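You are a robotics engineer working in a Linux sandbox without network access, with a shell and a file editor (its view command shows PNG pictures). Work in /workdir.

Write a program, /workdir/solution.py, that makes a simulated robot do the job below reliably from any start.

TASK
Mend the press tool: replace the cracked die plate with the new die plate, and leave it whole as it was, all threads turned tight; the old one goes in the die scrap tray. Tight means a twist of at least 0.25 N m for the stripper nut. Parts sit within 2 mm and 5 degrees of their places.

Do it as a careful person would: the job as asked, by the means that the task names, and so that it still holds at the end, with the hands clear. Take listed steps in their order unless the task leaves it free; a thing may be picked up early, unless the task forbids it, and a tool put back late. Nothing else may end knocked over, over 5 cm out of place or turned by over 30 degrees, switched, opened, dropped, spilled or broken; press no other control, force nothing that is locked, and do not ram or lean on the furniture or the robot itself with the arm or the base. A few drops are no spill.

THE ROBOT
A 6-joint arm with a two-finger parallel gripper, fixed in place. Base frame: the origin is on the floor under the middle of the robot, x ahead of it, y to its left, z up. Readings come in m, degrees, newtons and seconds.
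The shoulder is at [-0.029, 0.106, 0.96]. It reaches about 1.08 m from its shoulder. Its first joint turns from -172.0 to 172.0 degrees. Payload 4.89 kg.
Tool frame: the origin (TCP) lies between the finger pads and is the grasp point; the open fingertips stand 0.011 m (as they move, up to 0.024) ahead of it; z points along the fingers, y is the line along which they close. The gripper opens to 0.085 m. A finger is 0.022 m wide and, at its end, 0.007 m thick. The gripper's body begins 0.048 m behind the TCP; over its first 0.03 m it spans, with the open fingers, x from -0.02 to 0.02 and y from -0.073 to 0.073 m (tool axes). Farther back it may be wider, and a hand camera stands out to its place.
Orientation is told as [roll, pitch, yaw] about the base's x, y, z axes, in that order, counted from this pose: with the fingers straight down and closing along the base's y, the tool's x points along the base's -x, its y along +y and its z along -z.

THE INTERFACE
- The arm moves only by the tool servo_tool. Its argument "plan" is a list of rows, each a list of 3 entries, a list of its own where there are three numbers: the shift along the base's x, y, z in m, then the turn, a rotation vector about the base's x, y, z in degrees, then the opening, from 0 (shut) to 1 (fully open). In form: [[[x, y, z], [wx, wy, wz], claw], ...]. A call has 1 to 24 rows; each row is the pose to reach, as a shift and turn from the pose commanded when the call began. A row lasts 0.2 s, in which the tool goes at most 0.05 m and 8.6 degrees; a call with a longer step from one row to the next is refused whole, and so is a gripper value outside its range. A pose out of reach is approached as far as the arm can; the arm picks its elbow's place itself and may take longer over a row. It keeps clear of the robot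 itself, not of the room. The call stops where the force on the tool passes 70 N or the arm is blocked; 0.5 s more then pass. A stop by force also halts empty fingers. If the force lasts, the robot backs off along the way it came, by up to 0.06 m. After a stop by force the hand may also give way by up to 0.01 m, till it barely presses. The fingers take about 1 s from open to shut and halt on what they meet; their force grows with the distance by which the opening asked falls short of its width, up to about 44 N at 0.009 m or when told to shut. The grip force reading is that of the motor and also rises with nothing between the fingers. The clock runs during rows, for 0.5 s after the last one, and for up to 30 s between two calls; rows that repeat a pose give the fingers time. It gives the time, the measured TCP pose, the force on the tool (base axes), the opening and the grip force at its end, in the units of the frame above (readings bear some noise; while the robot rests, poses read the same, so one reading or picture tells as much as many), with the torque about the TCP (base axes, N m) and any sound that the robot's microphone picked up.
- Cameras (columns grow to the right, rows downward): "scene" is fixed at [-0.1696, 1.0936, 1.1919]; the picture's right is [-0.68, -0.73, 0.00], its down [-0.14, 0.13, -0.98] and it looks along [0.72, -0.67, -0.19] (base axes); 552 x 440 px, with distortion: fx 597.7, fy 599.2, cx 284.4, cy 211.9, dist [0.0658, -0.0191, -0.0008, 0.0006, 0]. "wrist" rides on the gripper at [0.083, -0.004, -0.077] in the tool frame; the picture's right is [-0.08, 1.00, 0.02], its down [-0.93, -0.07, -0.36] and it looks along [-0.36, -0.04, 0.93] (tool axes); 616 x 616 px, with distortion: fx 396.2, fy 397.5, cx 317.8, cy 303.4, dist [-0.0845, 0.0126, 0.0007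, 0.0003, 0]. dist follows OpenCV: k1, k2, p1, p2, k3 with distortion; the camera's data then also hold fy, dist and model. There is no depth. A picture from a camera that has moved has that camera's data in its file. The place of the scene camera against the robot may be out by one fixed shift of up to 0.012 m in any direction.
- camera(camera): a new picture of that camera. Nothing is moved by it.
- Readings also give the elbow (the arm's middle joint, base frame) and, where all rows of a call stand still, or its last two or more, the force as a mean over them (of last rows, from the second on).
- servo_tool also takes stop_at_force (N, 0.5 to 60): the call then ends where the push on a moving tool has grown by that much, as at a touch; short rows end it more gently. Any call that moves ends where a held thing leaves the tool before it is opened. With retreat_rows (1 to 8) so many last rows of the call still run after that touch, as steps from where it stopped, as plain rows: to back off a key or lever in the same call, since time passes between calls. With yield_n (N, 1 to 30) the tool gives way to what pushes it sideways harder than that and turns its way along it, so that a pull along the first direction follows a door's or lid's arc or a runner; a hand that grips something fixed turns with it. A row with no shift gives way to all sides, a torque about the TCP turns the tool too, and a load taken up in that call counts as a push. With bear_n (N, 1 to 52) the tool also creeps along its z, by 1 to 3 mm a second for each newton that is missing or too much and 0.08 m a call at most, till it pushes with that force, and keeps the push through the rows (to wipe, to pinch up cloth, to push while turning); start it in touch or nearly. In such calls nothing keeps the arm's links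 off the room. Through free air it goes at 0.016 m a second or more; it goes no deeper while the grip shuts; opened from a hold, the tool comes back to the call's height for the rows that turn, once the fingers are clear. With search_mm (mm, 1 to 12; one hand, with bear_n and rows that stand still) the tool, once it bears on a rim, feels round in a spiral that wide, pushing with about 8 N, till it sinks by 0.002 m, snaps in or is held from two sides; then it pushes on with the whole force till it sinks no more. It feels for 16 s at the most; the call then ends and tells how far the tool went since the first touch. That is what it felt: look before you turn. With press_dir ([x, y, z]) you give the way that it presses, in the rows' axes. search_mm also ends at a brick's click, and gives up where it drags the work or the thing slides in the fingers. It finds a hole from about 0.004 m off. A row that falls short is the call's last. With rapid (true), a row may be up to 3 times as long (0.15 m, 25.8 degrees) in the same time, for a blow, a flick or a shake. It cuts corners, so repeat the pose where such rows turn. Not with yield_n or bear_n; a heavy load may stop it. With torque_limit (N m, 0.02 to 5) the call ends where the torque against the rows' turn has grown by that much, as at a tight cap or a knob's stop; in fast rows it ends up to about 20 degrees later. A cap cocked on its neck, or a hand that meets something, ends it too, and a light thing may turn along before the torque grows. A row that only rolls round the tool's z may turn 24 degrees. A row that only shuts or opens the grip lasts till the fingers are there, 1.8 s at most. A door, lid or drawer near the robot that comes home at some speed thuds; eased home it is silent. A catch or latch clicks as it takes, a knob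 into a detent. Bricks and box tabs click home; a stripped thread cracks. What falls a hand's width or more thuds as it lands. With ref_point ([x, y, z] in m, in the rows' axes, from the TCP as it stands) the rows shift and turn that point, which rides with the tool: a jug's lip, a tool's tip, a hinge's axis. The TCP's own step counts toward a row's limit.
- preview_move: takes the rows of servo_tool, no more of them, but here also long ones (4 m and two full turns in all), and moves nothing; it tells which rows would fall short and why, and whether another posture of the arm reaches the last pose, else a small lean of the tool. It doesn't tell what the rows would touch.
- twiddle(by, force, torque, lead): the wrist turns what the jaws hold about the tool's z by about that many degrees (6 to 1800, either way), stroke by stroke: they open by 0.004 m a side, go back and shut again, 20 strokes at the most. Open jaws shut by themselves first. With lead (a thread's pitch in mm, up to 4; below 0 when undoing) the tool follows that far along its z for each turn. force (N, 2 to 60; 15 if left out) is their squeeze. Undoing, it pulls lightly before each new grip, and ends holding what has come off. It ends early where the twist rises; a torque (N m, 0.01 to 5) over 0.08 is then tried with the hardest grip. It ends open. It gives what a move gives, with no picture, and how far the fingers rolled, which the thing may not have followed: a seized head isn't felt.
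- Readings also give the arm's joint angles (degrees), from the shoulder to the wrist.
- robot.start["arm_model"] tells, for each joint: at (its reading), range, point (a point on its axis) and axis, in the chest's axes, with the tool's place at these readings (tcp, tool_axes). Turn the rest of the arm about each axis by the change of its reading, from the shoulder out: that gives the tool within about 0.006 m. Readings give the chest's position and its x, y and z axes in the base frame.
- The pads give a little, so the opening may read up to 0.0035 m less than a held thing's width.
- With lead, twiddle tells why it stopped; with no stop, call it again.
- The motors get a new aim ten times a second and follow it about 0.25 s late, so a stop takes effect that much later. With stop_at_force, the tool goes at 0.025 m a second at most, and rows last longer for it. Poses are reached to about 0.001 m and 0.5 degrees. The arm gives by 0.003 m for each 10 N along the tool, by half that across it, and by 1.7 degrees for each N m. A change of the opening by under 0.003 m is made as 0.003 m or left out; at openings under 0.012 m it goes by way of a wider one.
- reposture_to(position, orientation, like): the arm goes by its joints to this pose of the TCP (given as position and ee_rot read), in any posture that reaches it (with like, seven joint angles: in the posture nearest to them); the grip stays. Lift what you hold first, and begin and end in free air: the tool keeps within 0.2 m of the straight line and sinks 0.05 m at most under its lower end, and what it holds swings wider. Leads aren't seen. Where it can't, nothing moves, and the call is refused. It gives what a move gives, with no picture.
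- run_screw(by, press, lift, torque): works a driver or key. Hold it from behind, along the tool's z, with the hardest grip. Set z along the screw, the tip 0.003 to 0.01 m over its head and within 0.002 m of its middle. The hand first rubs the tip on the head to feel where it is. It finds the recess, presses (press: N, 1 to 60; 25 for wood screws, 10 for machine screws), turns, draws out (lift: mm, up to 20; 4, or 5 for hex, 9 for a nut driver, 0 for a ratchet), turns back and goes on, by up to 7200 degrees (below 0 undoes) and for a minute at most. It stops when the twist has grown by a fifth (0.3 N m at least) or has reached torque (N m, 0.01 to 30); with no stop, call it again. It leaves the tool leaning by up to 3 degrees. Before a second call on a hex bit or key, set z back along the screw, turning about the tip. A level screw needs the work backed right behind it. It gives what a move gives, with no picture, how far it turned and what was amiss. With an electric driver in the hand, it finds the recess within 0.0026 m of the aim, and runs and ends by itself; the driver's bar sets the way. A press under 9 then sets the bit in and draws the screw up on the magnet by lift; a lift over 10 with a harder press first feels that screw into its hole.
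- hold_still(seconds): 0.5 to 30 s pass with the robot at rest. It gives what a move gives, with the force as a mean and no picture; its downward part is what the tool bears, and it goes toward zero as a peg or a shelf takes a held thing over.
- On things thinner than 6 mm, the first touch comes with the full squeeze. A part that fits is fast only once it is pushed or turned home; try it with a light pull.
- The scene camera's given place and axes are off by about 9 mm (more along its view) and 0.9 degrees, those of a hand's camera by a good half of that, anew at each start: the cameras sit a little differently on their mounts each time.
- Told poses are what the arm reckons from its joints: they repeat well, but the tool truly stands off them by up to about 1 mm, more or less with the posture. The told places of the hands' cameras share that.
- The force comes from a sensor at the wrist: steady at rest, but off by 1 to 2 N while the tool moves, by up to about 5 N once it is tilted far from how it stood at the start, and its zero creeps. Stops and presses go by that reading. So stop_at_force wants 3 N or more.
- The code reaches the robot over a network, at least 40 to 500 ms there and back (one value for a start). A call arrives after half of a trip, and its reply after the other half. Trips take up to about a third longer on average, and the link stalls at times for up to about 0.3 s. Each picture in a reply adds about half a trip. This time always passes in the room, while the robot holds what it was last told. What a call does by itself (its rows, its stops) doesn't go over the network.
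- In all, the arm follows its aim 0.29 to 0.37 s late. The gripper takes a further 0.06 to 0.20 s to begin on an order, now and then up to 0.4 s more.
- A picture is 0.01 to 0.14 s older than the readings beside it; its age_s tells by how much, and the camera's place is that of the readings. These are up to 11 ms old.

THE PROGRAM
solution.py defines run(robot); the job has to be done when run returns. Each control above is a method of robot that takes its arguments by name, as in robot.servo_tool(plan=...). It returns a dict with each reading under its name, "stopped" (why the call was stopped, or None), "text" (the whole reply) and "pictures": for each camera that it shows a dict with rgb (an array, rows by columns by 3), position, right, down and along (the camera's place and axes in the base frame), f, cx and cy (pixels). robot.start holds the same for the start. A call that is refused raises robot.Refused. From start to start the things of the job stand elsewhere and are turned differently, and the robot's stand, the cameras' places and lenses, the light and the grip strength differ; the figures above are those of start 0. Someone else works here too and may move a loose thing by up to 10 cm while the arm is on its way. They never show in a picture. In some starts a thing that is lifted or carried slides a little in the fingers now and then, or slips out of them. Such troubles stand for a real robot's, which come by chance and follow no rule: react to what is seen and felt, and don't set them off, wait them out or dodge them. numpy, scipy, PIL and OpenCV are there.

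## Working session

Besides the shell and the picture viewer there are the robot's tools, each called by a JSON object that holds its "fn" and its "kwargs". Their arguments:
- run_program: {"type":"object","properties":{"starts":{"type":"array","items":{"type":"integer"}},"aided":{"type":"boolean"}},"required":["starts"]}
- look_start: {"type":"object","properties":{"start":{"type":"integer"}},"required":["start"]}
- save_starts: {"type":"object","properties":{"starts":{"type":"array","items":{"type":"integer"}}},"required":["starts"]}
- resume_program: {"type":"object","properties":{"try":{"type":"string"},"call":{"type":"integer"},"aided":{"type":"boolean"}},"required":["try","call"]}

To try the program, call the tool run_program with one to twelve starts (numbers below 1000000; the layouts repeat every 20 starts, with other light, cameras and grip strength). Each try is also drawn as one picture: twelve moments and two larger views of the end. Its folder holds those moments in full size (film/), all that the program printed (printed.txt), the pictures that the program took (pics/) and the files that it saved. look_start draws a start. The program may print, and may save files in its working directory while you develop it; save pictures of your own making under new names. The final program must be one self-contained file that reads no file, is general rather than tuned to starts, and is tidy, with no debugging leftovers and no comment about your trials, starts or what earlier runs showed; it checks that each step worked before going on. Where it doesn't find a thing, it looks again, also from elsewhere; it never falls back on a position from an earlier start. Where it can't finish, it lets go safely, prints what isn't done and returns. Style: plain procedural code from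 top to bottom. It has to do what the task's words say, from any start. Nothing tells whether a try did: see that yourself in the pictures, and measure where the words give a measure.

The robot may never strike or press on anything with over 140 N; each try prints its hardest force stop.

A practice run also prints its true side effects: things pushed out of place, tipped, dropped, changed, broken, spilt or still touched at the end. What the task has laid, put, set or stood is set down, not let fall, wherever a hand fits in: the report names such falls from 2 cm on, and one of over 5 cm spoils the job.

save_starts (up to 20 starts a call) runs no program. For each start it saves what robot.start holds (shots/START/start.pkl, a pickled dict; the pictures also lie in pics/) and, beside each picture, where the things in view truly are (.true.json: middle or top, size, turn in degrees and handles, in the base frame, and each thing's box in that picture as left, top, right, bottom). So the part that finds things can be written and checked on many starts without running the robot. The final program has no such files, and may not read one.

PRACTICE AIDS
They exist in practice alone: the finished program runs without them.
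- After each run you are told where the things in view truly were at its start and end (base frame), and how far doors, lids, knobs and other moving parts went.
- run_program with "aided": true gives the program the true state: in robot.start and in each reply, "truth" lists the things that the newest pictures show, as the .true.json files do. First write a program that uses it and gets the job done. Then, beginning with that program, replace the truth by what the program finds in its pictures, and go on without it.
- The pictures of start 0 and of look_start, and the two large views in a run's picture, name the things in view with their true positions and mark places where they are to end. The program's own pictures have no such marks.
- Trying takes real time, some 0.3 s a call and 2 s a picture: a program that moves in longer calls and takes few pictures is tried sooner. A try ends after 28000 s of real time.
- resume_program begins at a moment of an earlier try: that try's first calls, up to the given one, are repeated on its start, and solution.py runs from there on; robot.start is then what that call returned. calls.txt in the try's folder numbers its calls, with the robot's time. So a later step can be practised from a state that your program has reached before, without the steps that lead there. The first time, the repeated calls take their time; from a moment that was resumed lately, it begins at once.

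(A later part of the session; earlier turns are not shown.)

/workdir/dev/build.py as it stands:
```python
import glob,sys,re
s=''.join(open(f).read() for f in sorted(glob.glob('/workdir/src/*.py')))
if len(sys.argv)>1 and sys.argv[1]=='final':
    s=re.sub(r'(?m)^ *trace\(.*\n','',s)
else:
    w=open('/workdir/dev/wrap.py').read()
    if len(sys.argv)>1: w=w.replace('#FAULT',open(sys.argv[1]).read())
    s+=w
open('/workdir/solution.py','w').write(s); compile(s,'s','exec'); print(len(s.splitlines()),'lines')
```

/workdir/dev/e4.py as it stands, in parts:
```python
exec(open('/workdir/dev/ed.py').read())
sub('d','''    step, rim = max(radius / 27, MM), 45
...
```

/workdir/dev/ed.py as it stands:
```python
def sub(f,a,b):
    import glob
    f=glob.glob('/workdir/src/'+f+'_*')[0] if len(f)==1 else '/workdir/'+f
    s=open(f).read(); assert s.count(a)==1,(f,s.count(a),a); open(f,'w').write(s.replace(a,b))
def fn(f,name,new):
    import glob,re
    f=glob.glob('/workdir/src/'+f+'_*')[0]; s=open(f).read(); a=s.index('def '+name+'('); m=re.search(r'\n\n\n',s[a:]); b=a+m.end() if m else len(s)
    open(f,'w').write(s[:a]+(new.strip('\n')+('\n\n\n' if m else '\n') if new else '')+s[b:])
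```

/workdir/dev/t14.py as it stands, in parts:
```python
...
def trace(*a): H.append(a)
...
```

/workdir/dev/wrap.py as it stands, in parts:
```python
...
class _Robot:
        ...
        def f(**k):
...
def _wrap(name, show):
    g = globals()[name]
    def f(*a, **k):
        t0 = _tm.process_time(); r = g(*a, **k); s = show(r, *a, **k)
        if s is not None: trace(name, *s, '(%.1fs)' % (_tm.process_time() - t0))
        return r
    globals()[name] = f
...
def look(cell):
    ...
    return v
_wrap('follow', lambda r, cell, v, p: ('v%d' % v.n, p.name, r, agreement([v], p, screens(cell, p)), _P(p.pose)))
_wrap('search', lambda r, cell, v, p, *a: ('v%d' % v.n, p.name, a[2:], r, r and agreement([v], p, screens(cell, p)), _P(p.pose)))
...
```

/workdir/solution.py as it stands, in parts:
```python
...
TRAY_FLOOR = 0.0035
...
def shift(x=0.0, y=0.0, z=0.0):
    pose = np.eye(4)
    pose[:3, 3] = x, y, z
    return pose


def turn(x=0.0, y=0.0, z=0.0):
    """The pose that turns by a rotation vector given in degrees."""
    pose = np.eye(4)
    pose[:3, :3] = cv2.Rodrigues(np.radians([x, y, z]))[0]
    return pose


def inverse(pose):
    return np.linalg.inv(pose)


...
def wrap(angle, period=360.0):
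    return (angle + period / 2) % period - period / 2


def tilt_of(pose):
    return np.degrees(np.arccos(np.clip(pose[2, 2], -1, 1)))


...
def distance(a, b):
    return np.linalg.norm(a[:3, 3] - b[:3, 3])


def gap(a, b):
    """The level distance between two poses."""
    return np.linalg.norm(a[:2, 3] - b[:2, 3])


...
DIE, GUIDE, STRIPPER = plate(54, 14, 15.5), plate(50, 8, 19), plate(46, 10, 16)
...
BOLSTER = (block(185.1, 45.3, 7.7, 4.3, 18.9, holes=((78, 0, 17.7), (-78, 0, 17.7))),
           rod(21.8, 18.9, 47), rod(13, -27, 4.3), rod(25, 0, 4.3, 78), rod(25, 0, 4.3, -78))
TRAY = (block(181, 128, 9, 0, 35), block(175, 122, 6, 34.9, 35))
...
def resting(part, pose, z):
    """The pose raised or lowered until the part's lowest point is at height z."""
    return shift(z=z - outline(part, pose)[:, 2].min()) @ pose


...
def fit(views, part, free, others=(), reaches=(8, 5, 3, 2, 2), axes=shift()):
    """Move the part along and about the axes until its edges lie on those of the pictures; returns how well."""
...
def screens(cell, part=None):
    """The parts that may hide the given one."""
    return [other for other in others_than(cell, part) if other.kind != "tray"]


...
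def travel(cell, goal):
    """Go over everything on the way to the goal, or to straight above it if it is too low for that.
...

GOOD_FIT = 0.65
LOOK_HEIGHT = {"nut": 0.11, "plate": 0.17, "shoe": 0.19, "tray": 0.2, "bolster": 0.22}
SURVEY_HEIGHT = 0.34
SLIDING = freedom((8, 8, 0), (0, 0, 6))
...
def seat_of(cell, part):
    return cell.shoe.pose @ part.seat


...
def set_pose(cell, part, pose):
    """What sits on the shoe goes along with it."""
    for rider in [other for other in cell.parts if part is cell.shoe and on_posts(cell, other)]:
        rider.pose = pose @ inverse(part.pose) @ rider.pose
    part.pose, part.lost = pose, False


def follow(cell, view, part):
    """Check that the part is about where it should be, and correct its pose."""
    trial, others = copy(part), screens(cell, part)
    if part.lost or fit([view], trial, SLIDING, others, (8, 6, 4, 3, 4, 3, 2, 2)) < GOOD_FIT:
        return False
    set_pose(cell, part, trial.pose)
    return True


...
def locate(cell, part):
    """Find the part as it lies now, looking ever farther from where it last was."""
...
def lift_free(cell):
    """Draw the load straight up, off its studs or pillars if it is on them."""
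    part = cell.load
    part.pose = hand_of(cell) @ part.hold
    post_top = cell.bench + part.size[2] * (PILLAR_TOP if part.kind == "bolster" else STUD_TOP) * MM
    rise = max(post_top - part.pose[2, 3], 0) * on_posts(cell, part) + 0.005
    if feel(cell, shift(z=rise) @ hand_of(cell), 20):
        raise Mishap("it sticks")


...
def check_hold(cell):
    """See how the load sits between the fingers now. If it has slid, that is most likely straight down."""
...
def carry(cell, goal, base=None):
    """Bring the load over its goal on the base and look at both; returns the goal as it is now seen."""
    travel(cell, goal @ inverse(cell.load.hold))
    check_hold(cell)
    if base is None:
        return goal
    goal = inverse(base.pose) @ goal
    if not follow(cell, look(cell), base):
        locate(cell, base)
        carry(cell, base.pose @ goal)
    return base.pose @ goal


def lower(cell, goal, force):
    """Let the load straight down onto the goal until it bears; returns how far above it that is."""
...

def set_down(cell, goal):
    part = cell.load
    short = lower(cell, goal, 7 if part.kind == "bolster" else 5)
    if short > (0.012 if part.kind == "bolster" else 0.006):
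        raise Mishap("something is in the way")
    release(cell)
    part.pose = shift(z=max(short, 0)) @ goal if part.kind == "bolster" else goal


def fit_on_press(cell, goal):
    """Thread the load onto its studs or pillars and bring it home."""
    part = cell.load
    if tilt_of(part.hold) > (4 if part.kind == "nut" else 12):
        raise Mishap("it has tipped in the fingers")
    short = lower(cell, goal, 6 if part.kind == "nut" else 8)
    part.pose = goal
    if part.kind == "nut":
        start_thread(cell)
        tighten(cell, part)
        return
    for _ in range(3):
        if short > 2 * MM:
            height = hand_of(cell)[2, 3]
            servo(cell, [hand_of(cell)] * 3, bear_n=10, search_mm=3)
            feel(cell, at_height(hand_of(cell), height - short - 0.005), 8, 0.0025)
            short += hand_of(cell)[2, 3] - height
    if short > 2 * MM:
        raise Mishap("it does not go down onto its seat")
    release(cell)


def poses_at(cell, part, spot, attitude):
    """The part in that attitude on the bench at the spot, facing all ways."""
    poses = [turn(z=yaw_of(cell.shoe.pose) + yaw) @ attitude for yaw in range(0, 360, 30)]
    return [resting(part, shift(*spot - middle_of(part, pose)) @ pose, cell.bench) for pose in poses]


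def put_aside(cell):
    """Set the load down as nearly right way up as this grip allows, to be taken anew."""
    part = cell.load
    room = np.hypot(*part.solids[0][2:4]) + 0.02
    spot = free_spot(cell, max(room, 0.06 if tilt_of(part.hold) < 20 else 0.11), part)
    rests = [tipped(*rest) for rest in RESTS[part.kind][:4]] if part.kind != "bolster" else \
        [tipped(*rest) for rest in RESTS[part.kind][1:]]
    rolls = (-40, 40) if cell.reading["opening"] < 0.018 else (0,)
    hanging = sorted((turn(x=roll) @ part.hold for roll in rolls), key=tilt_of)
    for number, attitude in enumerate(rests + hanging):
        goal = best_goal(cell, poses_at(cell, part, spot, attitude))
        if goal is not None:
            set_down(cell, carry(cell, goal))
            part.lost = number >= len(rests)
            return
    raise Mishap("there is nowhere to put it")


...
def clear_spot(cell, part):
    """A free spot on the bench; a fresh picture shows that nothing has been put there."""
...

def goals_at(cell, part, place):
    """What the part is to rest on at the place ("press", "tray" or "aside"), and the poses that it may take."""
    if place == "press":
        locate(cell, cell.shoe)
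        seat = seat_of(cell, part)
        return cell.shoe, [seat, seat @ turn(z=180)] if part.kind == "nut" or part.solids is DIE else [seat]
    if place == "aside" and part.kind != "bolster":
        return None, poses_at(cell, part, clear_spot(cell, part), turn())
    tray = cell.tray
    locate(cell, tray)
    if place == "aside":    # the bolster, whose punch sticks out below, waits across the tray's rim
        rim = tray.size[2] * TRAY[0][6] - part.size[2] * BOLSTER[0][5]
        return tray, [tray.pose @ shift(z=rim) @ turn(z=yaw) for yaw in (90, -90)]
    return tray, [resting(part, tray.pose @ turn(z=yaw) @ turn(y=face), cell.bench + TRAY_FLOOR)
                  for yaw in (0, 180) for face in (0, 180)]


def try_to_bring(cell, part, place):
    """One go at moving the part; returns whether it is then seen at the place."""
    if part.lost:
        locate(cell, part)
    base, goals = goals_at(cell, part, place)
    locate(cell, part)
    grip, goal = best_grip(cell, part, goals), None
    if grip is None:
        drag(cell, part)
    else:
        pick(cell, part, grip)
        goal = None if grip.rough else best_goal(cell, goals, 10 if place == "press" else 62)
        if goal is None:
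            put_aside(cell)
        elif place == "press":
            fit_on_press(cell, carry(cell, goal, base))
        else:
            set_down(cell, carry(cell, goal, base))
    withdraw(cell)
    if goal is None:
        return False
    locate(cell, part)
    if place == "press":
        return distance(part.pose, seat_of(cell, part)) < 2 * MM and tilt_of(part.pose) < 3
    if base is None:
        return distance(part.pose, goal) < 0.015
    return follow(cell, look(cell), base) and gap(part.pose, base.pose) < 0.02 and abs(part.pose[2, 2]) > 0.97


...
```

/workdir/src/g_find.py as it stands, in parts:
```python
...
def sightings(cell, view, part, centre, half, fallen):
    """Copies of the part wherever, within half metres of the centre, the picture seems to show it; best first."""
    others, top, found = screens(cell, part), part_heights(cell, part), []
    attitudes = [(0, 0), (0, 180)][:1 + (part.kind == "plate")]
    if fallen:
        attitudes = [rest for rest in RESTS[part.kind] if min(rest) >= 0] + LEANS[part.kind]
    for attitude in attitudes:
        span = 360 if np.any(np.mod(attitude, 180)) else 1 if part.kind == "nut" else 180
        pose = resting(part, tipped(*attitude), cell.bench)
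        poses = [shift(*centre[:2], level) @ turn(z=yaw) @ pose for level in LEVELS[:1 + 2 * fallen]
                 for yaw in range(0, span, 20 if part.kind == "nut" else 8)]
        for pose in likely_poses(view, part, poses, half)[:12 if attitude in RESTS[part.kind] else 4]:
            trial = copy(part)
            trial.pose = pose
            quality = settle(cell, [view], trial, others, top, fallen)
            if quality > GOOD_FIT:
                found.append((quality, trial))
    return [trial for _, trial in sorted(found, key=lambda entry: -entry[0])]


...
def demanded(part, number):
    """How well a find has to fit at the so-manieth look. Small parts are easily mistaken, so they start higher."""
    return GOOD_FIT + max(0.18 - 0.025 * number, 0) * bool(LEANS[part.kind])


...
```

```bash
cd /workdir && cat dev/t12.py; time python dev/t12.py
```

```text
exec(open('dev/dv.py').read())
import re,inspect
src=open('src/c_vision.py').read()
ev=[]
for f in sorted(glob.glob('runs/009_start*/log.txt')):
    for l in open(f):
        m=re.search(r'follow v(\d+) (.*?) True [\d.]+ \[(.*?)\] y(\S+) t0.0',l)
        if m: ev.append((f.split('/')[1],int(m[1]),m[2],tuple(np.array(m[3].split(),float)),float(m[4])))
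ev=list({e[:3]:e for e in ev}.values())[::2]; print(len(ev))
A='profile = (left + middle + right) / 3\n'
var={'base':[], 't5':[('strength / 8','strength / 5')], 't4':[('strength / 8','strength / 4'),('here > 2.5','here > 2')],
 'dark':[('strength / 8','strength / 5'),('colours_at(view, probes + k * along[:, None])','lift(colours_at(view, probes + k * along[:, None]))')],
 'wide':[('strength / 8','strength / 4'),('here > 2.5','here > 2'),('for k in (-1, 0, 1)','for k in (-1.6, 0, 1.6)'),('[:, 3:-3] / 2','[:, 3:-3] / 2.6')]}
var['soft']=[('strength / 8','strength / 6'),('(np.abs(m.offset) < 1.2)','ramp(np.abs(m.offset), 2.2, 1.0)'),('others, 2) for view','others, 2.5) for view')]
var['soft2']=[('strength / 8','strength / 6'),('(np.abs(m.offset) < 1.2)','ramp(np.abs(m.offset), 2.2, 1.0)'),('others, 2) for view','others, 2.5) for view'),('1.5 * askew','2.2 * askew')]
def lift(c): return c+np.minimum(c,60)*.7
for name in sys.argv[1:]:
    s=src
    for a,b in var[name]: assert a in s; s=s.replace(a,b)
    exec(s); rng=np.random.default_rng(0); T_={};F={}
    for run,n,nm,p,yaw in ev:
        c,v=L(run,n); q=c.by[nm]; pose=shift(*np.array(p)/1000)@turn(z=yaw); q.pose=pose; o=screens(c,q)
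        T_.setdefault(q.kind,[]).append(fit([v],q,SLIDING,o,(4,3,2,2))); pose=q.pose
        for k in range(2):
            a=rng.uniform(0,6.3); r=rng.uniform(.006,.04); q.pose=pose@shift(r*np.cos(a),r*np.sin(a))@turn(z=rng.normal()*4)
            s_=fit([v],q,SLIDING,o)
            if gap(q.pose,pose)>.002: F.setdefault(q.kind,[]).append(s_)
    print(name,' | '.join('%s T%s F%s'%(k,np.percentile(T_[k],[0,5,50]),np.percentile(F[k],[50,95,100])) for k in T_))
261
real	0m0.248s
user	0m0.422s
sys	0m0.028s
```

```bash
cd /workdir && time python dev/t12.py base
```

```text
261
base tray T[0.72 0.76 0.88] F[0.25 0.54 0.63] | bolster T[0.78 0.87 0.96] F[0.12 0.27 0.48] | shoe T[0.75 0.77 0.88] F[0.15 0.39 0.54] | nut T[0.79 0.84 0.94] F[0.15 0.38 0.54] | plate T[0.81 0.87 0.93] F[0.16 0.34 0.51]
real	0m16.236s
user	0m16.216s
sys	0m0.156s
```

```bash
cd /workdir && cat > dev/e5.py <<'E'
exec(open('dev/ed.py').read())
sub('g','GOOD_FIT = 0.65\n','GOOD_FIT = {"nut": 0.65, "plate": 0.65, "shoe": 0.62, "tray": 0.56, "bolster": 0.65}\n')
fn('g','follow','''
def follow(cell, view, part, allowance=0.0):
    """Check that the part is about where it should be, and correct its pose."""
    trial, others, enough = copy(part), screens(cell, part), GOOD_FIT[part.kind] - allowance
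    if part.lost or fit([view], trial, SLIDING, others, (8, 6, 4, 3, 4, 3, 2, 2)) < enough:
        return False
    set_pose(cell, part, trial.pose)
    return True
''')
sub('g','if quality > GOOD_FIT:','if quality > GOOD_FIT[part.kind]:')
sub('g','return GOOD_FIT + max','return GOOD_FIT[part.kind] + max')
sub('h','< GOOD_FIT:','< GOOD_FIT["shoe"]:')
fn('i','carry','''
def carry(cell, goal):
    """Bring the load over its goal."""
    travel(cell, goal @ inverse(cell.load.hold))
    check_hold(cell)
''')
sub('i','''    part = cell.load
    short = lower(cell, goal, 7 if''','''    part = cell.load
    carry(cell, goal)
    short = lower(cell, goal, 7 if''')
sub('i','''    part = cell.load
    if tilt_of(part.hold) > (4''','''    part, shoe = cell.load, cell.shoe
    seat = inverse(shoe.pose) @ goal
    carry(cell, goal)
    if part.kind != "bolster" and not follow(cell, look(cell), shoe, 0.15):    # the bolster hides the shoe
        locate(cell, shoe)
        carry(cell, shoe.pose @ seat)
    goal = shoe.pose @ seat
    if tilt_of(part.hold) > (4''')
sub('i','set_down(cell, carry(cell, goal))','set_down(cell, goal)')
sub('j','fit_on_press(cell, carry(cell, goal, base))','fit_on_press(cell, goal)')
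sub('j','set_down(cell, carry(cell, goal, base))','set_down(cell, goal)')
sub('j','''    if base is None:
        return distance(part.pose, goal) < 0.015
    return follow(cell, look(cell), base) and gap(part.pose, base.pose) < 0.02 and abs(part.pose[2, 2]) > 0.97''',
'''    if place == "aside":
        return distance(part.pose, goal) < 0.015
    locate(cell, cell.tray)
    return gap(part.pose, cell.tray.pose) < 0.02 and abs(part.pose[2, 2]) > 0.97''')
sub('j','base, goals = goals_at','goals = goals_at')
fn('j','goals_at','''
def goals_at(cell, part, place):
    """The poses that the part may take at the place: "press", "tray" or "aside"."""
    if place == "press":
        locate(cell, cell.shoe)
        seat = seat_of(cell, part)
        return [seat, seat @ turn(z=180)] if part.kind == "nut" or part.solids is DIE else [seat]
    if place == "aside" and part.kind != "bolster":
        return poses_at(cell, part, clear_spot(cell, part), turn())
    tray = cell.tray
    locate(cell, tray)
    if place == "aside":    # the bolster, whose punch sticks out below, waits across the tray's rim
        rim = tray.size[2] * TRAY[0][6] - part.size[2] * BOLSTER[0][5]
        return [tray.pose @ shift(z=rim) @ turn(z=yaw) for yaw in (90, -90)]
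    return [resting(part, tray.pose @ turn(z=yaw) @ turn(y=face), cell.bench + TRAY_FLOOR)
            for yaw in (0, 180) for face in (0, 180)]
''')
sub('dev/wrap.py',"_wrap('follow', lambda r, cell, v, p:","_wrap('follow', lambda r, cell, v, p, *a:")
E
python dev/e5.py && python dev/build.py && python -m pyflakes solution.py 2>&1 | head
```

```text
1563 lines
python3.13: No module named pyflakes
```

```bash
cd /workdir && cat > dev/lint.py <<'E'
import ast,builtins,symtable,sys,glob,re
s=''.join(open(f).read() for f in sorted(glob.glob('/workdir/src/*.py')))
t=symtable.symtable(s,'s','exec'); G={x.get_name() for x in t.get_symbols() if x.is_assigned() or x.is_imported() or x.is_namespace()}|set(dir(builtins))|{'trace'}
used=set()
def walk(t):
    for x in t.get_symbols():
        if x.is_global() and x.is_referenced():
            used.add(x.get_name())
            if x.get_name() not in G: print('undefined',t.get_name(),x.get_name())
        if t.get_type()=='function' and x.is_local() and not x.is_referenced() and x.get_name() not in ('_','.0') and not any(x.get_name() in c.get_identifiers() for c in t.get_children()): print('unused',t.get_name(),x.get_name())
    for c in t.get_children(): walk(c)
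walk(t); print('unused globals',G-used-set(dir(builtins))-{'run'})
tree=ast.parse(s); sig={f.name:f.args for f in tree.body if isinstance(f,ast.FunctionDef)}
for n in ast.walk(tree):
    if isinstance(n,ast.Call) and isinstance(n.func,ast.Name) and n.func.id in sig and not any(isinstance(a,ast.Starred) for a in n.args):
        a=sig[n.func.id]; k=len(n.args)+len([q for q in n.keywords if q.arg in [b.arg for b in a.args]])
        if len(n.args)>len(a.args) or k<len(a.args)-len(a.defaults): print('args',n.func.id,n.lineno)
for i,l in enumerate(s.splitlines()):
    if len(l)>120 and 'trace(' not in l: print('long',i+1,l.strip()[:60])
E
python dev/lint.py
```

```text
unused corners flat
unused errors new_pose
unused errors new_size
unused errors new_mount
unused likely_poses direction
unused likely_poses edges
unused spot_press view
unused spot_press colour
unused servo here
unused others_than part
unused low_way top
unused sightings centre
unused sightings span
unused search top
unused press_in centre
unused handles thickness
unused rough_grips solid
unused poses_at cell
unused poses_at part
unused poses_at spot
unused poses_at attitude
unused goals_at rim
unused globals set()
long 1193 return sum(met) + 5 * crowding[tuple(cells_of(cell, points +
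long 1300 quality = fit([view], part, freedom((0, 0, 5), (0, 3 * (part
```

{"fn": "run_program", "kwargs": {"starts": [3,4,7,17,18,0,6,8,9,10,12,16], "aided": true}}

```text
start 3: the program ran to its end; ended at 1767 s after 493 calls; force stops 0; side effects: pt shoe tipped; pt shoe on the floor; pt cracked on the floor; pt guide on the floor; pt stripper on the floor; pt nut0 on the floor; picture: runs/012_start3/film.png
truly, at the start (base frame, m): new die plate middle [0.677, -0.014, 0.756], turned 81.0 degrees; strip guide plate middle [0.879, 0.129, 0.791], turned -93.0 degrees; stripper plate middle [0.879, 0.129, 0.8], turned -93.0 degrees; stop collar middle [0.882, 0.211, 0.8], turned -93.0 degrees; stop collar middle [0.875, 0.046, 0.8], turned -93.0 degrees; punch bolster middle [0.879, 0.129, 0.841], turned -93.0 degrees; stripper nut middle [0.88, 0.161, 0.815], turned -93.0 degrees; stripper nut middle [0.877, 0.096, 0.815], turned -93.0 degrees; cracked die plate middle [0.879, 0.129, 0.779], turned -93.0 degrees; die scrap tray top [0.696, -0.18, 0.752], turned -174.0 degrees; die scrap tray middle [0.696, -0.18, 0.765], turned -174.0 degrees
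truly, at the end (base frame, m): new die plate middle [0.674, -0.034, 0.756], turned 76.0 degrees; strip guide plate middle [0.476, 0.175, 0.039], turned -81.0 degrees; stripper plate middle [0.484, 0.176, 0.034], turned -81.0 degrees; stop collar middle [0.132, 0.264, 0.022], turned 143.0 degrees; punch bolster middle [0.695, -0.181, 0.793], turned -84.0 degrees; stripper nut middle [0.493, 0.211, 0.028], turned 93.0 degrees; stripper nut middle [0.503, 0.146, 0.028], turned 77.0 degrees; cracked die plate middle [0.466, 0.173, 0.044], turned -81.0 degrees; die scrap tray top [0.696, -0.18, 0.752], turned -174.0 degrees; die scrap tray middle [0.696, -0.18, 0.765], turned -174.0 degrees
The right nut: it is not seen on its stud.
The right nut: it does not come off its stud.
The right nut: it is not seen on its stud.
The right nut: it is not seen on its stud.
The right nut: it is not seen on its stud.
The right nut: it is not seen on its stud.
The right nut: it is not seen on its stud.
Stopped: the die shoe is not to be found. Not done: right nut to aside; left nut to aside; stripper plate to aside; guide plate to aside; cracked die plate to aside; new die plate to press; guide plate to press; stripper plate to press; left nut to press; right nut to press; punch bolster to press; cracked die plate to tray.

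start 4: the program ran to its end; ended at 1874 s after 511 calls; force stops 0; side effects: pt shoe was pushed out of place; pt nut1 was turned back after it was tightened; picture: runs/012_start4/film.png
truly, at the start (base frame, m): new die plate middle [0.584, -0.229, 0.744], turned 62.0 degrees; strip guide plate middle [0.77, 0.1, 0.775], turned -85.0 degrees; stripper plate middle [0.77, 0.1, 0.783], turned -85.0 degrees; stop collar middle [0.763, 0.173, 0.783], turned -85.0 degrees; stop collar middle [0.777, 0.027, 0.783], turned -85.0 degrees; punch bolster middle [0.77, 0.1, 0.819], turned -85.0 degrees; stripper nut middle [0.767, 0.129, 0.796], turned -85.0 degrees; stripper nut middle [0.773, 0.071, 0.796], turned -85.0 degrees; cracked die plate middle [0.77, 0.1, 0.764], turned -85.0 degrees; die scrap tray top [0.723, -0.149, 0.741], turned -83.0 degrees
truly, at the end (base frame, m): new die plate middle [0.666, 0.043, 0.764], turned 54.0 degrees; strip guide plate middle [0.666, 0.043, 0.775], turned -126.0 degrees; stripper plate middle [0.666, 0.043, 0.783], turned -126.0 degrees; stop collar middle [0.709, 0.102, 0.783], turned -126.0 degrees; stop collar middle [0.623, -0.016, 0.783], turned -126.0 degrees; punch bolster middle [0.724, -0.148, 0.777], turned 7.0 degrees; stripper nut middle [0.683, 0.067, 0.796], turned -80.0 degrees; stripper nut middle [0.649, 0.019, 0.802], turned -142.0 degrees; cracked die plate middle [0.761, 0.345, 0.744], turned -84.0 degrees; die scrap tray top [0.723, -0.149, 0.741], turned -83.0 degrees; die shoe middle [0.666, 0.043, 0.783], turned -126.0 degrees; die scrap tray middle [0.723, -0.149, 0.754], turned -83.0 degrees
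The left nut: it is not seen on its stud.
The left nut: it is not seen on its stud.
The left nut: it is not seen on its stud.
The right nut: its thread does not catch.
Stopped: the right nut is not to be found. Not done: right nut to press; punch bolster to press; cracked die plate to tray.

start 7: the program ran to its end; ended at 1575 s after 436 calls; force stops 0; side effects: none; picture: runs/012_start7/film.png
truly, at the start (base frame, m): new die plate middle [0.608, -0.255, 0.741], turned -78.0 degrees; strip guide plate middle [0.787, 0.109, 0.776], turned -102.0 degrees; stripper plate middle [0.787, 0.109, 0.785], turned -102.0 degrees; stop collar middle [0.804, 0.189, 0.785], turned -102.0 degrees; stop collar middle [0.77, 0.03, 0.785], turned -102.0 degrees; punch bolster middle [0.787, 0.109, 0.825], turned -102.0 degrees; stripper nut middle [0.794, 0.141, 0.799], turned -102.0 degrees; stripper nut middle [0.78, 0.078, 0.799], turned -102.0 degrees; cracked die plate middle [0.787, 0.109, 0.764], turned -102.0 degrees; die scrap tray top [0.835, -0.193, 0.738], turned -65.0 degrees
truly, at the end (base frame, m): new die plate middle [0.784, 0.109, 0.764], turned -103.0 degrees; strip guide plate middle [0.785, 0.109, 0.776], turned -102.0 degrees; stripper plate middle [0.785, 0.109, 0.785], turned -102.0 degrees; stop collar middle [0.802, 0.188, 0.785], turned -102.0 degrees; stop collar middle [0.767, 0.03, 0.785], turned -102.0 degrees; punch bolster middle [0.785, 0.109, 0.825], turned -103.0 degrees; stripper nut middle [0.792, 0.141, 0.799], turned 8.0 degrees; stripper nut middle [0.778, 0.078, 0.799], turned 67.0 degrees; cracked die plate middle [0.831, -0.175, 0.746], turned -64.0 degrees; die scrap tray top [0.831, -0.175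, 0.738], turned -64.0 degrees; die scrap tray middle [0.831, -0.175, 0.753], turned -64.0 degrees; die shoe middle [0.785, 0.109, 0.785], turned -103.0 degrees; leaflet middle [1.029, 0.145, 0.868], turned -103.0 degrees
The punch bolster: it slipped out of the fingers.
The press tool is mended and the cracked die plate is in the scrap tray.

start 17: the program ran to its end; ended at 1222 s after 365 calls; force stops 0; side effects: pt shoe was pushed out of place; picture: runs/012_start17/film.png
truly, at the start (base frame, m): new die plate middle [0.671, 0.046, 0.748], turned 178.0 degrees; strip guide plate middle [0.779, 0.444, 0.779], turned -98.0 degrees; stripper plate middle [0.779, 0.444, 0.787], turned -98.0 degrees; stop collar middle [0.79, 0.515, 0.787], turned -98.0 degrees; stop collar middle [0.769, 0.373, 0.787], turned -98.0 degrees; punch bolster middle [0.779, 0.444, 0.822], turned -98.0 degrees; stripper nut middle [0.784, 0.473, 0.8], turned -98.0 degrees; stripper nut middle [0.775, 0.416, 0.8], turned -98.0 degrees; cracked die plate middle [0.779, 0.444, 0.769], turned -98.0 degrees; die scrap tray top [0.626, 0.357, 0.746], turned 90.0 degrees
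truly, at the end (base frame, m): new die plate middle [0.645, 0.497, 0.777], turned -56.0 degrees; strip guide plate middle [0.646, 0.497, 0.787], turned -57.0 degrees; stripper plate middle [0.646, 0.496, 0.795], turned -57.0 degrees; stop collar middle [0.607, 0.556, 0.802], turned -57.0 degrees; stop collar middle [0.686, 0.436, 0.789], turned -56.0 degrees; punch bolster middle [0.592, 0.342, 0.786], turned -163.0 degrees; stripper nut middle [0.631, 0.518, 0.817], turned 82.0 degrees; stripper nut middle [0.582, 0.576, 0.751], turned -172.0 degrees; cracked die plate middle [0.705, 0.189, 0.748], turned -97.0 degrees; die scrap tray top [0.592, 0.342, 0.746], turned 107.0 degrees; die scrap tray middle [0.592, 0.342, 0.759], turned 107.0 degrees; die shoe middle [0.646, 0.496, 0.795], turned -57.0 degrees
The left nut: its thread does not catch.
Stopped: the die shoe is not to be found. Not done: left nut to press; right nut to press; punch bolster to press; cracked die plate to tray.

start 18: the program ran to its end; ended at 1996 s after 473 calls; force stops 0; side effects: none; picture: runs/012_start18/film.png
truly, at the start (base frame, m): new die plate middle [0.675, 0.35, 0.747], turned -59.0 degrees; strip guide plate middle [0.792, 0.484, 0.779], turned -77.0 degrees; stripper plate middle [0.792, 0.484, 0.788], turned -77.0 degrees; stop collar middle [0.775, 0.557, 0.788], turned -77.0 degrees; stop collar middle [0.808, 0.41, 0.788], turned -77.0 degrees; punch bolster middle [0.792, 0.484, 0.825], turned -77.0 degrees; stripper nut middle [0.785, 0.513, 0.801], turned -77.0 degrees; stripper nut middle [0.798, 0.454, 0.801], turned -77.0 degrees; cracked die plate middle [0.792, 0.484, 0.769], turned -77.0 degrees
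truly, at the end (base frame, m): new die plate middle [0.79, 0.483, 0.769], turned -78.0 degrees; strip guide plate middle [0.79, 0.483, 0.779], turned -77.0 degrees; stripper plate middle [0.79, 0.483, 0.788], turned -77.0 degrees; stop collar middle [0.773, 0.556, 0.788], turned -77.0 degrees; stop collar middle [0.807, 0.41, 0.788], turned -77.0 degrees; punch bolster middle [0.79, 0.483, 0.825], turned -77.0 degrees; stripper nut middle [0.783, 0.512, 0.801], turned 103.0 degrees; stripper nut middle [0.797, 0.454, 0.801], turned 143.0 degrees; cracked die plate middle [0.915, 0.168, 0.751], turned -84.0 degrees; die scrap tray top [0.915, 0.169, 0.744], turned -85.0 degrees; die scrap tray middle [0.915, 0.169, 0.757], turned -85.0 degrees; die shoe middle [0.79, 0.483, 0.788], turned -77.0 degrees; leaflet middle [1.141, 0.529, 0.864], turned -95.0 degrees
The stripper plate: it slipped out of the fingers.
The press tool is mended and the cracked die plate is in the scrap tray.

start 0: the program ran to its end; ended at 3143 s after 852 calls; force stops 0; side effects: none; picture: runs/012_start0/film.png
truly, at the start (base frame, m): new die plate middle [0.66, 0.2, 0.749], turned -97.0 degrees; strip guide plate middle [0.754, 0.397, 0.78], turned -103.0 degrees; stripper plate middle [0.754, 0.397, 0.789], turned -103.0 degrees; stop collar middle [0.771, 0.47, 0.789], turned -103.0 degrees; stop collar middle [0.737, 0.325, 0.789], turned -103.0 degrees; punch bolster middle [0.754, 0.397, 0.825], turned -103.0 degrees; stripper nut middle [0.761, 0.426, 0.802], turned -103.0 degrees; stripper nut middle [0.748, 0.369, 0.802], turned -103.0 degrees; cracked die plate middle [0.754, 0.397, 0.77], turned -103.0 degrees
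truly, at the end (base frame, m): new die plate middle [0.712, 0.411, 0.77], turned -121.0 degrees; strip guide plate middle [0.712, 0.411, 0.78], turned -121.0 degrees; stripper plate middle [0.712, 0.411, 0.789], turned -121.0 degrees; stop collar middle [0.75, 0.475, 0.789], turned -122.0 degrees; stop collar middle [0.674, 0.347, 0.789], turned -119.0 degrees; punch bolster middle [0.712, 0.411, 0.825], turned -121.0 degrees; stripper nut middle [0.727, 0.437, 0.802], turned 61.0 degrees; stripper nut middle [0.696, 0.386, 0.802], turned 56.0 degrees; cracked die plate middle [0.807, 0.095, 0.753], turned -101.0 degrees; die scrap tray top [0.806, 0.095, 0.746], turned -101.0 degrees; die scrap tray middle [0.806, 0.095, 0.759], turned -101.0 degrees; leaflet middle [1.012, 0.383, 0.877], turned -86.0 degrees; die shoe middle [0.712, 0.411, 0.789], turned -121.0 degrees
The left nut: its thread does not catch.
The left nut: its thread does not catch.
The left nut: its thread does not catch.
The left nut: it is not seen on its stud.
The left nut: it is not seen on its stud.
The left nut: it is not seen on its stud.
The left nut: it is not seen on its stud.
The left nut: it is not seen on its stud.
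The left nut: it is not seen on its stud.
The left nut: it is not seen on its stud.
The right nut: it is not seen on its stud.
The right nut: its thread does not catch.
The right nut: its thread does not catch.
The press tool is mended and the cracked die plate is in the scrap tray.

start 6: the program ran to its end; ended at 2874 s after 818 calls; force stops 0; side effects: none; picture: runs/012_start6/film.png
truly, at the start (base frame, m): new die plate middle [0.545, 0.368, 0.753], turned 98.0 degrees; strip guide plate middle [0.646, 0.43, 0.788], turned -75.0 degrees; stripper plate middle [0.646, 0.43, 0.797], turned -75.0 degrees; stop collar middle [0.625, 0.511, 0.797], turned -75.0 degrees; stop collar middle [0.667, 0.35, 0.797], turned -75.0 degrees; punch bolster middle [0.646, 0.43, 0.838], turned -75.0 degrees; stripper nut middle [0.638, 0.462, 0.812], turned -75.0 degrees; stripper nut middle [0.655, 0.398, 0.812], turned -75.0 degrees; cracked die plate middle [0.646, 0.43, 0.776], turned -75.0 degrees; die scrap tray top [0.677, 0.137, 0.749], turned 108.0 degrees
truly, at the end (base frame, m): new die plate middle [0.646, 0.43, 0.776], turned 105.0 degrees; strip guide plate middle [0.646, 0.43, 0.788], turned -75.0 degrees; stripper plate middle [0.646, 0.43, 0.797], turned -75.0 degrees; stop collar middle [0.625, 0.511, 0.797], turned -75.0 degrees; stop collar middle [0.667, 0.35, 0.797], turned -75.0 degrees; punch bolster middle [0.646, 0.43, 0.838], turned -75.0 degrees; stripper nut middle [0.638, 0.462, 0.812], turned 20.0 degrees; stripper nut middle [0.654, 0.398, 0.812], turned 130.0 degrees; cracked die plate middle [0.669, 0.135, 0.757], turned -71.0 degrees; die scrap tray top [0.67, 0.136, 0.749], turned 109.0 degrees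; die scrap tray middle [0.67, 0.136, 0.763], turned 109.0 degrees; die shoe middle [0.646, 0.43, 0.797], turned -75.0 degrees
The right nut: it does not come off its stud.
The right nut: it is not seen on its stud.
The guide plate: it slipped out of the fingers.
The guide plate: the fingers met something on the way.
The guide plate: the fingers met something on the way.
The guide plate: the fingers met something on the way.
The guide plate: the fingers met something on the way.
The guide plate: the fingers met something on the way.
The guide plate: the fingers met something on the way.
The guide plate: the fingers met something on the way.
The left nut: it is not seen on its stud.
The left nut: it is not seen on its stud.
The left nut: it is not seen on its stud.
The press tool is mended and the cracked die plate is in the scrap tray.

start 8: the program ran to its end; ended at 1508 s after 424 calls; force stops 0; side effects: none; picture: runs/012_start8/film.png
truly, at the start (base frame, m): new die plate middle [0.574, 0.295, 0.745], turned -92.0 degrees; strip guide plate middle [0.67, 0.455, 0.776], turned -103.0 degrees; stripper plate middle [0.67, 0.455, 0.785], turned -103.0 degrees; stop collar middle [0.687, 0.527, 0.785], turned -103.0 degrees; stop collar middle [0.654, 0.382, 0.785], turned -103.0 degrees; punch bolster middle [0.67, 0.455, 0.821], turned -103.0 degrees; stripper nut middle [0.677, 0.483, 0.798], turned -103.0 degrees; stripper nut middle [0.664, 0.426, 0.798], turned -103.0 degrees; cracked die plate middle [0.67, 0.455, 0.766], turned -103.0 degrees; die scrap tray top [0.603, 0.053, 0.743], turned 74.0 degrees; die scrap tray middle [0.603, 0.053, 0.757], turned 74.0 degrees
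truly, at the end (base frame, m): new die plate middle [0.67, 0.454, 0.766], turned -103.0 degrees; strip guide plate middle [0.67, 0.454, 0.776], turned -102.0 degrees; stripper plate middle [0.67, 0.454, 0.785], turned -103.0 degrees; stop collar middle [0.687, 0.527, 0.785], turned -103.0 degrees; stop collar middle [0.654, 0.382, 0.785], turned -103.0 degrees; punch bolster middle [0.671, 0.454, 0.821], turned -103.0 degrees; stripper nut middle [0.677, 0.483, 0.798], turned 87.0 degrees; stripper nut middle [0.664, 0.426, 0.798], turned 83.0 degrees; cracked die plate middle [0.602, 0.053, 0.749], turned -106.0 degrees; die scrap tray top [0.603, 0.053, 0.743], turned 74.0 degrees; die scrap tray middle [0.603, 0.053, 0.757], turned 74.0 degrees; die shoe middle [0.67, 0.454, 0.785], turned -103.0 degrees
The stripper plate: the fingers did not shut on it.
The press tool is mended and the cracked die plate is in the scrap tray.

start 9: the program ran to its end; ended at 1930 s after 511 calls; force stops 0; side effects: none; picture: runs/012_start9/film.png
truly, at the start (base frame, m): new die plate middle [0.448, 0.388, 0.741], turned 137.0 degrees; strip guide plate middle [0.54, 0.57, 0.774], turned -70.0 degrees; stripper plate middle [0.54, 0.57, 0.784], turned -70.0 degrees; stop collar middle [0.513, 0.645, 0.784], turned -70.0 degrees; stop collar middle [0.567, 0.495, 0.784], turned -70.0 degrees; punch bolster middle [0.54, 0.57, 0.823], turned -70.0 degrees; stripper nut middle [0.529, 0.6, 0.798], turned -70.0 degrees; stripper nut middle [0.551, 0.54, 0.798], turned -70.0 degrees; cracked die plate middle [0.54, 0.57, 0.763], turned -70.0 degrees; die scrap tray top [0.637, 0.317, 0.737], turned -62.0 degrees
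truly, at the end (base frame, m): new die plate middle [0.54, 0.57, 0.763], turned 110.0 degrees; strip guide plate middle [0.54, 0.57, 0.774], turned -70.0 degrees; stripper plate middle [0.54, 0.57, 0.784], turned -70.0 degrees; stop collar middle [0.513, 0.645, 0.784], turned -70.0 degrees; stop collar middle [0.567, 0.495, 0.784], turned -70.0 degrees; punch bolster middle [0.541, 0.57, 0.823], turned -70.0 degrees; stripper nut middle [0.53, 0.6, 0.798], turned 14.0 degrees; stripper nut middle [0.551, 0.54, 0.798], turned 0.0 degrees; cracked die plate middle [0.638, 0.317, 0.745], turned -62.0 degrees; die scrap tray top [0.637, 0.317, 0.737], turned -62.0 degrees; die scrap tray middle [0.637, 0.317, 0.751], turned -62.0 degrees; die shoe middle [0.54, 0.57, 0.784], turned -70.0 degrees; leaflet middle [0.719, 0.678, 0.864], turned -83.0 degrees
The left nut: it is not seen on its stud.
The cracked die plate: the fingers did not shut on it.
The cracked die plate: the fingers met something on the way.
The cracked die plate: the fingers met something on the way.
The cracked die plate: the fingers met something on the way.
The press tool is mended and the cracked die plate is in the scrap tray.

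start 10: the program ran to its end; ended at 1753 s after 435 calls; force stops 0; side effects: none; picture: runs/012_start10/film.png
truly, at the start (base frame, m): new die plate middle [0.677, 0.037, 0.755], turned -65.0 degrees; strip guide plate middle [0.792, 0.258, 0.786], turned -112.0 degrees; stripper plate middle [0.792, 0.258, 0.794], turned -112.0 degrees; stop collar middle [0.819, 0.326, 0.794], turned -112.0 degrees; stop collar middle [0.766, 0.19, 0.794], turned -112.0 degrees; punch bolster middle [0.792, 0.258, 0.83], turned -112.0 degrees; stripper nut middle [0.803, 0.285, 0.807], turned -112.0 degrees; stripper nut middle [0.782, 0.231, 0.807], turned -112.0 degrees; cracked die plate middle [0.792, 0.258, 0.776], turned -112.0 degrees; die scrap tray top [0.841, -0.078, 0.752], turned -117.0 degrees
truly, at the end (base frame, m): new die plate middle [0.789, 0.256, 0.776], turned -112.0 degrees; strip guide plate middle [0.789, 0.256, 0.786], turned -112.0 degrees; stripper plate middle [0.789, 0.256, 0.794], turned -112.0 degrees; stop collar middle [0.817, 0.323, 0.794], turned -112.0 degrees; stop collar middle [0.762, 0.188, 0.794], turned -112.0 degrees; punch bolster middle [0.789, 0.256, 0.83], turned -112.0 degrees; stripper nut middle [0.8, 0.283, 0.807], turned 174.0 degrees; stripper nut middle [0.778, 0.229, 0.807], turned 165.0 degrees; cracked die plate middle [0.844, -0.079, 0.759], turned -117.0 degrees; die scrap tray top [0.842, -0.078, 0.752], turned -117.0 degrees; die scrap tray middle [0.842, -0.078, 0.765], turned -117.0 degrees; die shoe middle [0.789, 0.256, 0.794], turned -112.0 degrees; leaflet middle [1.049, 0.292, 0.882], turned -91.0 degrees
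The press tool is mended and the cracked die plate is in the scrap tray.

start 12: the program ran to its end; ended at 1567 s after 412 calls; force stops 0; side effects: none; picture: runs/012_start12/film.png
truly, at the start (base frame, m): new die plate middle [0.569, 0.249, 0.743], turned -147.0 degrees; strip guide plate middle [0.753, 0.285, 0.776], turned -93.0 degrees; stripper plate middle [0.753, 0.285, 0.784], turned -93.0 degrees; stop collar middle [0.756, 0.361, 0.784], turned -93.0 degrees; stop collar middle [0.75, 0.209, 0.784], turned -93.0 degrees; punch bolster middle [0.753, 0.285, 0.821], turned -93.0 degrees; stripper nut middle [0.754, 0.315, 0.798], turned -92.0 degrees; stripper nut middle [0.752, 0.255, 0.798], turned -92.0 degrees; cracked die plate middle [0.753, 0.285, 0.765], turned -93.0 degrees; die scrap tray top [0.699, 0.044, 0.741], turned -115.0 degrees; die scrap tray middle [0.699, 0.044, 0.755], turned -115.0 degrees
truly, at the end (base frame, m): new die plate middle [0.752, 0.286, 0.765], turned -96.0 degrees; strip guide plate middle [0.751, 0.285, 0.776], turned -96.0 degrees; stripper plate middle [0.751, 0.286, 0.784], turned -96.0 degrees; stop collar middle [0.759, 0.361, 0.784], turned -95.0 degrees; stop collar middle [0.744, 0.21, 0.784], turned -95.0 degrees; punch bolster middle [0.751, 0.285, 0.821], turned -96.0 degrees; stripper nut middle [0.755, 0.316, 0.798], turned -169.0 degrees; stripper nut middle [0.749, 0.256, 0.798], turned -83.0 degrees; cracked die plate middle [0.7, 0.045, 0.748], turned -114.0 degrees; die scrap tray top [0.7, 0.044, 0.741], turned -115.0 degrees; die scrap tray middle [0.7, 0.044, 0.755], turned -115.0 degrees; die shoe middle [0.752, 0.286, 0.784], turned -96.0 degrees
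The press tool is mended and the cracked die plate is in the scrap tray.

start 16: the program ran to its end; ended at 1693 s after 460 calls; force stops 0; side effects: none; picture: runs/012_start16/film.png
truly, at the start (base frame, m): new die plate middle [0.624, -0.004, 0.752], turned 121.0 degrees; strip guide plate middle [0.772, 0.141, 0.785], turned -102.0 degrees; stripper plate middle [0.772, 0.141, 0.794], turned -102.0 degrees; stop collar middle [0.788, 0.218, 0.794], turned -102.0 degrees; stop collar middle [0.756, 0.064, 0.794], turned -102.0 degrees; punch bolster middle [0.772, 0.141, 0.833], turned -102.0 degrees; stripper nut middle [0.778, 0.172, 0.808], turned -102.0 degrees; stripper nut middle [0.766, 0.111, 0.808], turned -102.0 degrees; cracked die plate middle [0.772, 0.141, 0.774], turned -102.0 degrees; die scrap tray top [0.824, -0.117, 0.749], turned -118.0 degrees
truly, at the end (base frame, m): new die plate middle [0.769, 0.143, 0.774], turned 80.0 degrees; strip guide plate middle [0.769, 0.143, 0.785], turned -100.0 degrees; stripper plate middle [0.769, 0.143, 0.794], turned -100.0 degrees; stop collar middle [0.783, 0.22, 0.794], turned -100.0 degrees; stop collar middle [0.755, 0.065, 0.794], turned -100.0 degrees; punch bolster middle [0.769, 0.143, 0.833], turned -100.0 degrees; stripper nut middle [0.774, 0.174, 0.808], turned 164.0 degrees; stripper nut middle [0.763, 0.112, 0.808], turned -82.0 degrees; cracked die plate middle [0.827, -0.116, 0.756], turned -118.0 degrees; die scrap tray top [0.824, -0.117, 0.749], turned -118.0 degrees; die scrap tray middle [0.824, -0.117, 0.764], turned -118.0 degrees; die shoe middle [0.769, 0.143, 0.794], turned -100.0 degrees; leaflet middle [1.026, 0.164, 0.87], turned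 -114.0 degrees
The guide plate: it slipped out of the fingers.
The cracked die plate: it slipped out of the fingers.
The press tool is mended and the cracked die plate is in the scrap tray.
```

```bash
cd /workdir; sed -n '/done punch bolster aside/,$p' runs/012_start3/log.txt | cut -c1-260 | head -60
```

```text
[51|120] bring =========== done punch bolster aside (0.9s)
[56|132] follow v15 die shoe True 0.925 [878.78 128.59 748.9 ] y-92.5 t0.0 (0.0s)
[56|132] follow v15 right nut True 0.892 [877.44  96.08 805.67] y-92.5 t0.0 (0.0s)
[56|132] best_grip right nut [877.44  96.08 836.3 ] y-92.5 t0.0 hold [  0.     0.   -30.63] y0.0 t0.0 0.026 False (0.2s)
[63|149] align [ 0.66 -0.38  0.3 ] [-0.1 -0.1 -0.1] (0.0s)
[64|155]   * twiddle {'by': -24, 'force': 45, 'torque': 1.5, 'lead': -1.25} [0.8778, 0.0957, 0.8367] [0.0, -0.1, -68.6] F [-0.1, 0.1, 0.9] M [-0.02, 0.0, 0.0] o 0.038   -24.0 
[65|155] follow v16 die shoe True 0.65 [878.34 128.47 748.9 ] y-92.4 t0.0 (0.1s)
[65|155] nut on stud 0.853 [ 0.08  0.05 -1.08] [-0.05 -0.26  1.48]
[68|159] align [ 0.62 -0.55  0.08] [-0.09 -0.04  0.  ] (0.0s)
[69|214]   * twiddle {'by': -630, 'force': 45, 'torque': 0.3, 'lead': -1.25} [0.8775, 0.0959, 0.8378] [0.7, 0.2, 20.9] F [-0.2, 0.3, 0.6] M [-0.06, -0.02, -0.01] o 0.038   -630.0 
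[70|214] follow v17 die shoe True 0.786 [878.56 128.65 748.9 ] y-92.6 t0.0 (0.1s)
[70|214] nut on stud 0.833 [0.08 0.05 1.93] [ 0.5  -0.26 -0.14]
[73|218] align [ 0.05  0.16 -0.64] [ 0.15  0.16 -0.  ] (0.0s)
[74|273]   * twiddle {'by': -630, 'force': 45, 'torque': 0.3, 'lead': -1.25} [0.8776, 0.0961, 0.8402] [0.5, -0.4, 110.6] F [-0.2, 0.0, 0.1] M [-0.02, -0.01, -0.02] o 0.038   -630.0 
[75|273] follow v18 die shoe True 0.858 [879.08 128.29 748.9 ] y-92.4 t0.0 (0.1s)
[75|273] nut on stud 0.815 [0.08 0.05 4.41] [-0.32  0.87 -0.18]
[78|277] align [ 0.53 -0.67  0.29] [ 0.04 -0.09  0.  ] (0.0s)
[79|340]   * twiddle {'by': -630, 'force': 45, 'torque': 0.3, 'lead': -1.25} [0.8775, 0.096, 0.8433] [-0.1, 1.0, 20.4] F [-0.1, 0.1, 0.7] M [-0.02, 0.01, -0.03] o 0.038   -630.0 
[80|340] follow v19 die shoe True 0.768 [877.95 128.59 748.9 ] y-92.8 t0.0 (0.1s)
[80|340] nut on stud 0.726 [0.08 0.05 6.36] [ 0.54 -0.7   0.25]
[82|404]   * twiddle {'by': -630, 'force': 45, 'torque': 0.3, 'lead': -1.25} [0.8776, 0.0957, 0.8446] [0.0, -0.1, -2.3] F [0.2, 0.0, 1.1] M [-0.02, 0.04, -0.03] o 0.038 the twist at the wrist rose to the torque asked for  -498.0 
[83|404] follow v20 die shoe False 0.157 [877.95 128.59 748.9 ] y-92.8 t0.0 (0.1s)
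[83|404] nut on stud 0.661 [0.08 0.05 8.57] [ 1.2  -0.88 -0.37]
[86|408] align [-0.05 -0.09  0.83] [-0.  -0.1  0. ] (0.0s)
[87|414]   * twiddle {'by': -24, 'force': 45, 'torque': 1.5, 'lead': -1.25} [0.8767, 0.0957, 0.8453] [-0.1, 0.1, 21.9] F [0.1, -0.6, 1.2] M [0.07, 0.03, -0.02] o 0.038   -24.0 
[88|414] follow v21 die shoe False 0.121 [877.95 128.59 748.9 ] y-92.8 t0.0 (0.1s)
[88|414] nut on stud 0.715 [0.08 0.05 9.12] [ 0.14 -0.7  -0.09]
[92|432]   * twiddle {'by': -630, 'force': 45, 'torque': 0.3, 'lead': -1.25} [0.876, 0.0956, 0.8452] [-0.1, -0.4, 28.4] F [0.2, -0.3, 0.8] M [0.02, 0.04, -0.02] o 0.038 the twist at the wrist rose to the torque asked for  -6.0 
[93|432] follow v22 die shoe False 0.144 [877.95 128.59 748.9 ] y-92.8 t0.0 (0.1s)
[93|432] nut on stud 0.774 [0.08 0.05 9.74] [-0.04 -0.58 -0.74]
[96|436] align [0.05 0.81 0.16] [ 0.54 -0.16  0.  ] (0.0s)
[97|442]   * twiddle {'by': -24, 'force': 45, 'torque': 1.5, 'lead': -1.25} [0.877, 0.0955, 0.8456] [0.1, -0.3, 52.3] F [0.2, -0.4, 0.6] M [0.03, 0.05, -0.03] o 0.038   -24.0 
[98|442] follow v23 die shoe False 0.102 [877.95 128.59 748.9 ] y-92.8 t0.0 (0.1s)
[98|442] nut on stud 0.776 [0.08 0.05 9.68] [ 0.8  -0.55 -0.26]
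[101|446] align [ 0.15  0.71 -0.68] [ 0.1  0.3 -0. ] (0.0s)
[102|460]   * twiddle {'by': -630, 'force': 45, 'torque': 0.3, 'lead': -1.25} [0.877, 0.097, 0.8456] [0.3, 0.2, 58.7] F [0.1, -0.7, 1.2] M [0.09, 0.03, -0.02] o 0.038 the twist at the wrist rose to the torque asked for  -7.0 
[103|460] follow v24 die shoe False 0.085 [877.95 128.59 748.9 ] y-92.8 t0.0 (0.1s)
[103|460] nut on stud 0.823 [0.08 0.05 9.13] [0.45 0.39 0.32]
[106|464] align [0.55 0.81 0.17] [ 0.45 -0.04  0.  ] (0.0s)
[107|470]   * twiddle {'by': -24, 'force': 45, 'torque': 1.5, 'lead': -1.25} [0.8769, 0.0965, 0.8457] [0.1, -0.4, 83.0] F [0.4, -0.6, 0.7] M [0.07, 0.07, -0.03] o 0.038   -24.0 
[108|470] follow v25 die shoe False 0.121 [877.95 128.59 748.9 ] y-92.8 t0.0 (0.1s)
[108|470] nut on stud 0.754 [0.08 0.05 9.19] [0.68 0.74 0.42]
[111|474] align [0.65 0.31 0.5 ] [ 0.41  0.05 -0.  ] (0.0s)
[112|489]   * twiddle {'by': -630, 'force': 45, 'torque': 0.3, 'lead': -1.25} [0.8769, 0.096, 0.846] [0.2, -0.3, 90.4] F [0.4, 0.0, 0.7] M [-0.01, 0.06, -0.03] o 0.038 the twist at the wrist rose to the torque asked for  -7.0 
[113|489] follow v26 die shoe False 0.078 [877.95 128.59 748.9 ] y-92.8 t0.0 (0.1s)
[113|489] nut on stud 0.86 [0.08 0.05 8.58] [0.33 0.15 1.21]
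[116|493] align [-0.55 -0.39  0.42] [-0.1 -0.1 -0. ] (0.0s)
[117|499]   * twiddle {'by': -24, 'force': 45, 'torque': 1.5, 'lead': -1.25} [0.8765, 0.0953, 0.8455] [-0.2, 0.1, 114.0] F [0.5, -0.6, 0.8] M [0.08, 0.08, -0.02] o 0.038   -24.0 
[118|499] follow v27 die shoe False 0.092 [877.95 128.59 748.9 ] y-92.8 t0.0 (0.1s)
[118|499] nut on stud 0.858 [0.08 0.05 8.63] [ 0.65 -0.43  0.71]
[121|503] align [0.35 0.81 0.47] [ 0.41  0.07 -0.  ] (0.0s)
[122|517]   * twiddle {'by': -630, 'force': 45, 'torque': 0.3, 'lead': -1.25} [0.8761, 0.0962, 0.8456] [0.0, -0.3, 120.1] F [0.4, -0.1, 0.8] M [-0.01, 0.07, -0.02] o 0.038 the twist at the wrist rose to the torque asked for  -6.0 
[123|517] follow v28 die shoe False 0.108 [877.95 128.59 748.9 ] y-92.8 t0.0 (0.1s)
[123|517] nut on stud 0.846 [0.08 0.05 8.6 ] [-0.03  0.48  0.93]
[127|527]   * twiddle {'by': -24, 'force': 45, 'torque': 1.5, 'lead': -1.25} [0.8757, 0.0956, 0.8447] [0.1, 0.1, 144.2] F [0.0, 0.0, 0.8] M [-0.03, 0.02, -0.02] o 0.037   -24.0 
[128|527] follow v29 die shoe False 0.117 [877.95 128.59 748.9 ] y-92.8 t0.0 (0.1s)
[128|527] nut on stud 0.316 [0.08 0.05 8.8 ] [-0.68 -0.31 -0.16]
[128|527] MISHAP right nut it is not seen on its stud
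[132|535] follow v30 die shoe False 0.106 [877.95 128.59 748.9 ] y-92.8 t0.0 (0.1s)
[134|539] near 31 die shoe [0.7 0.7] 0.723 [846.52  79.97 760.47] 0.0
```

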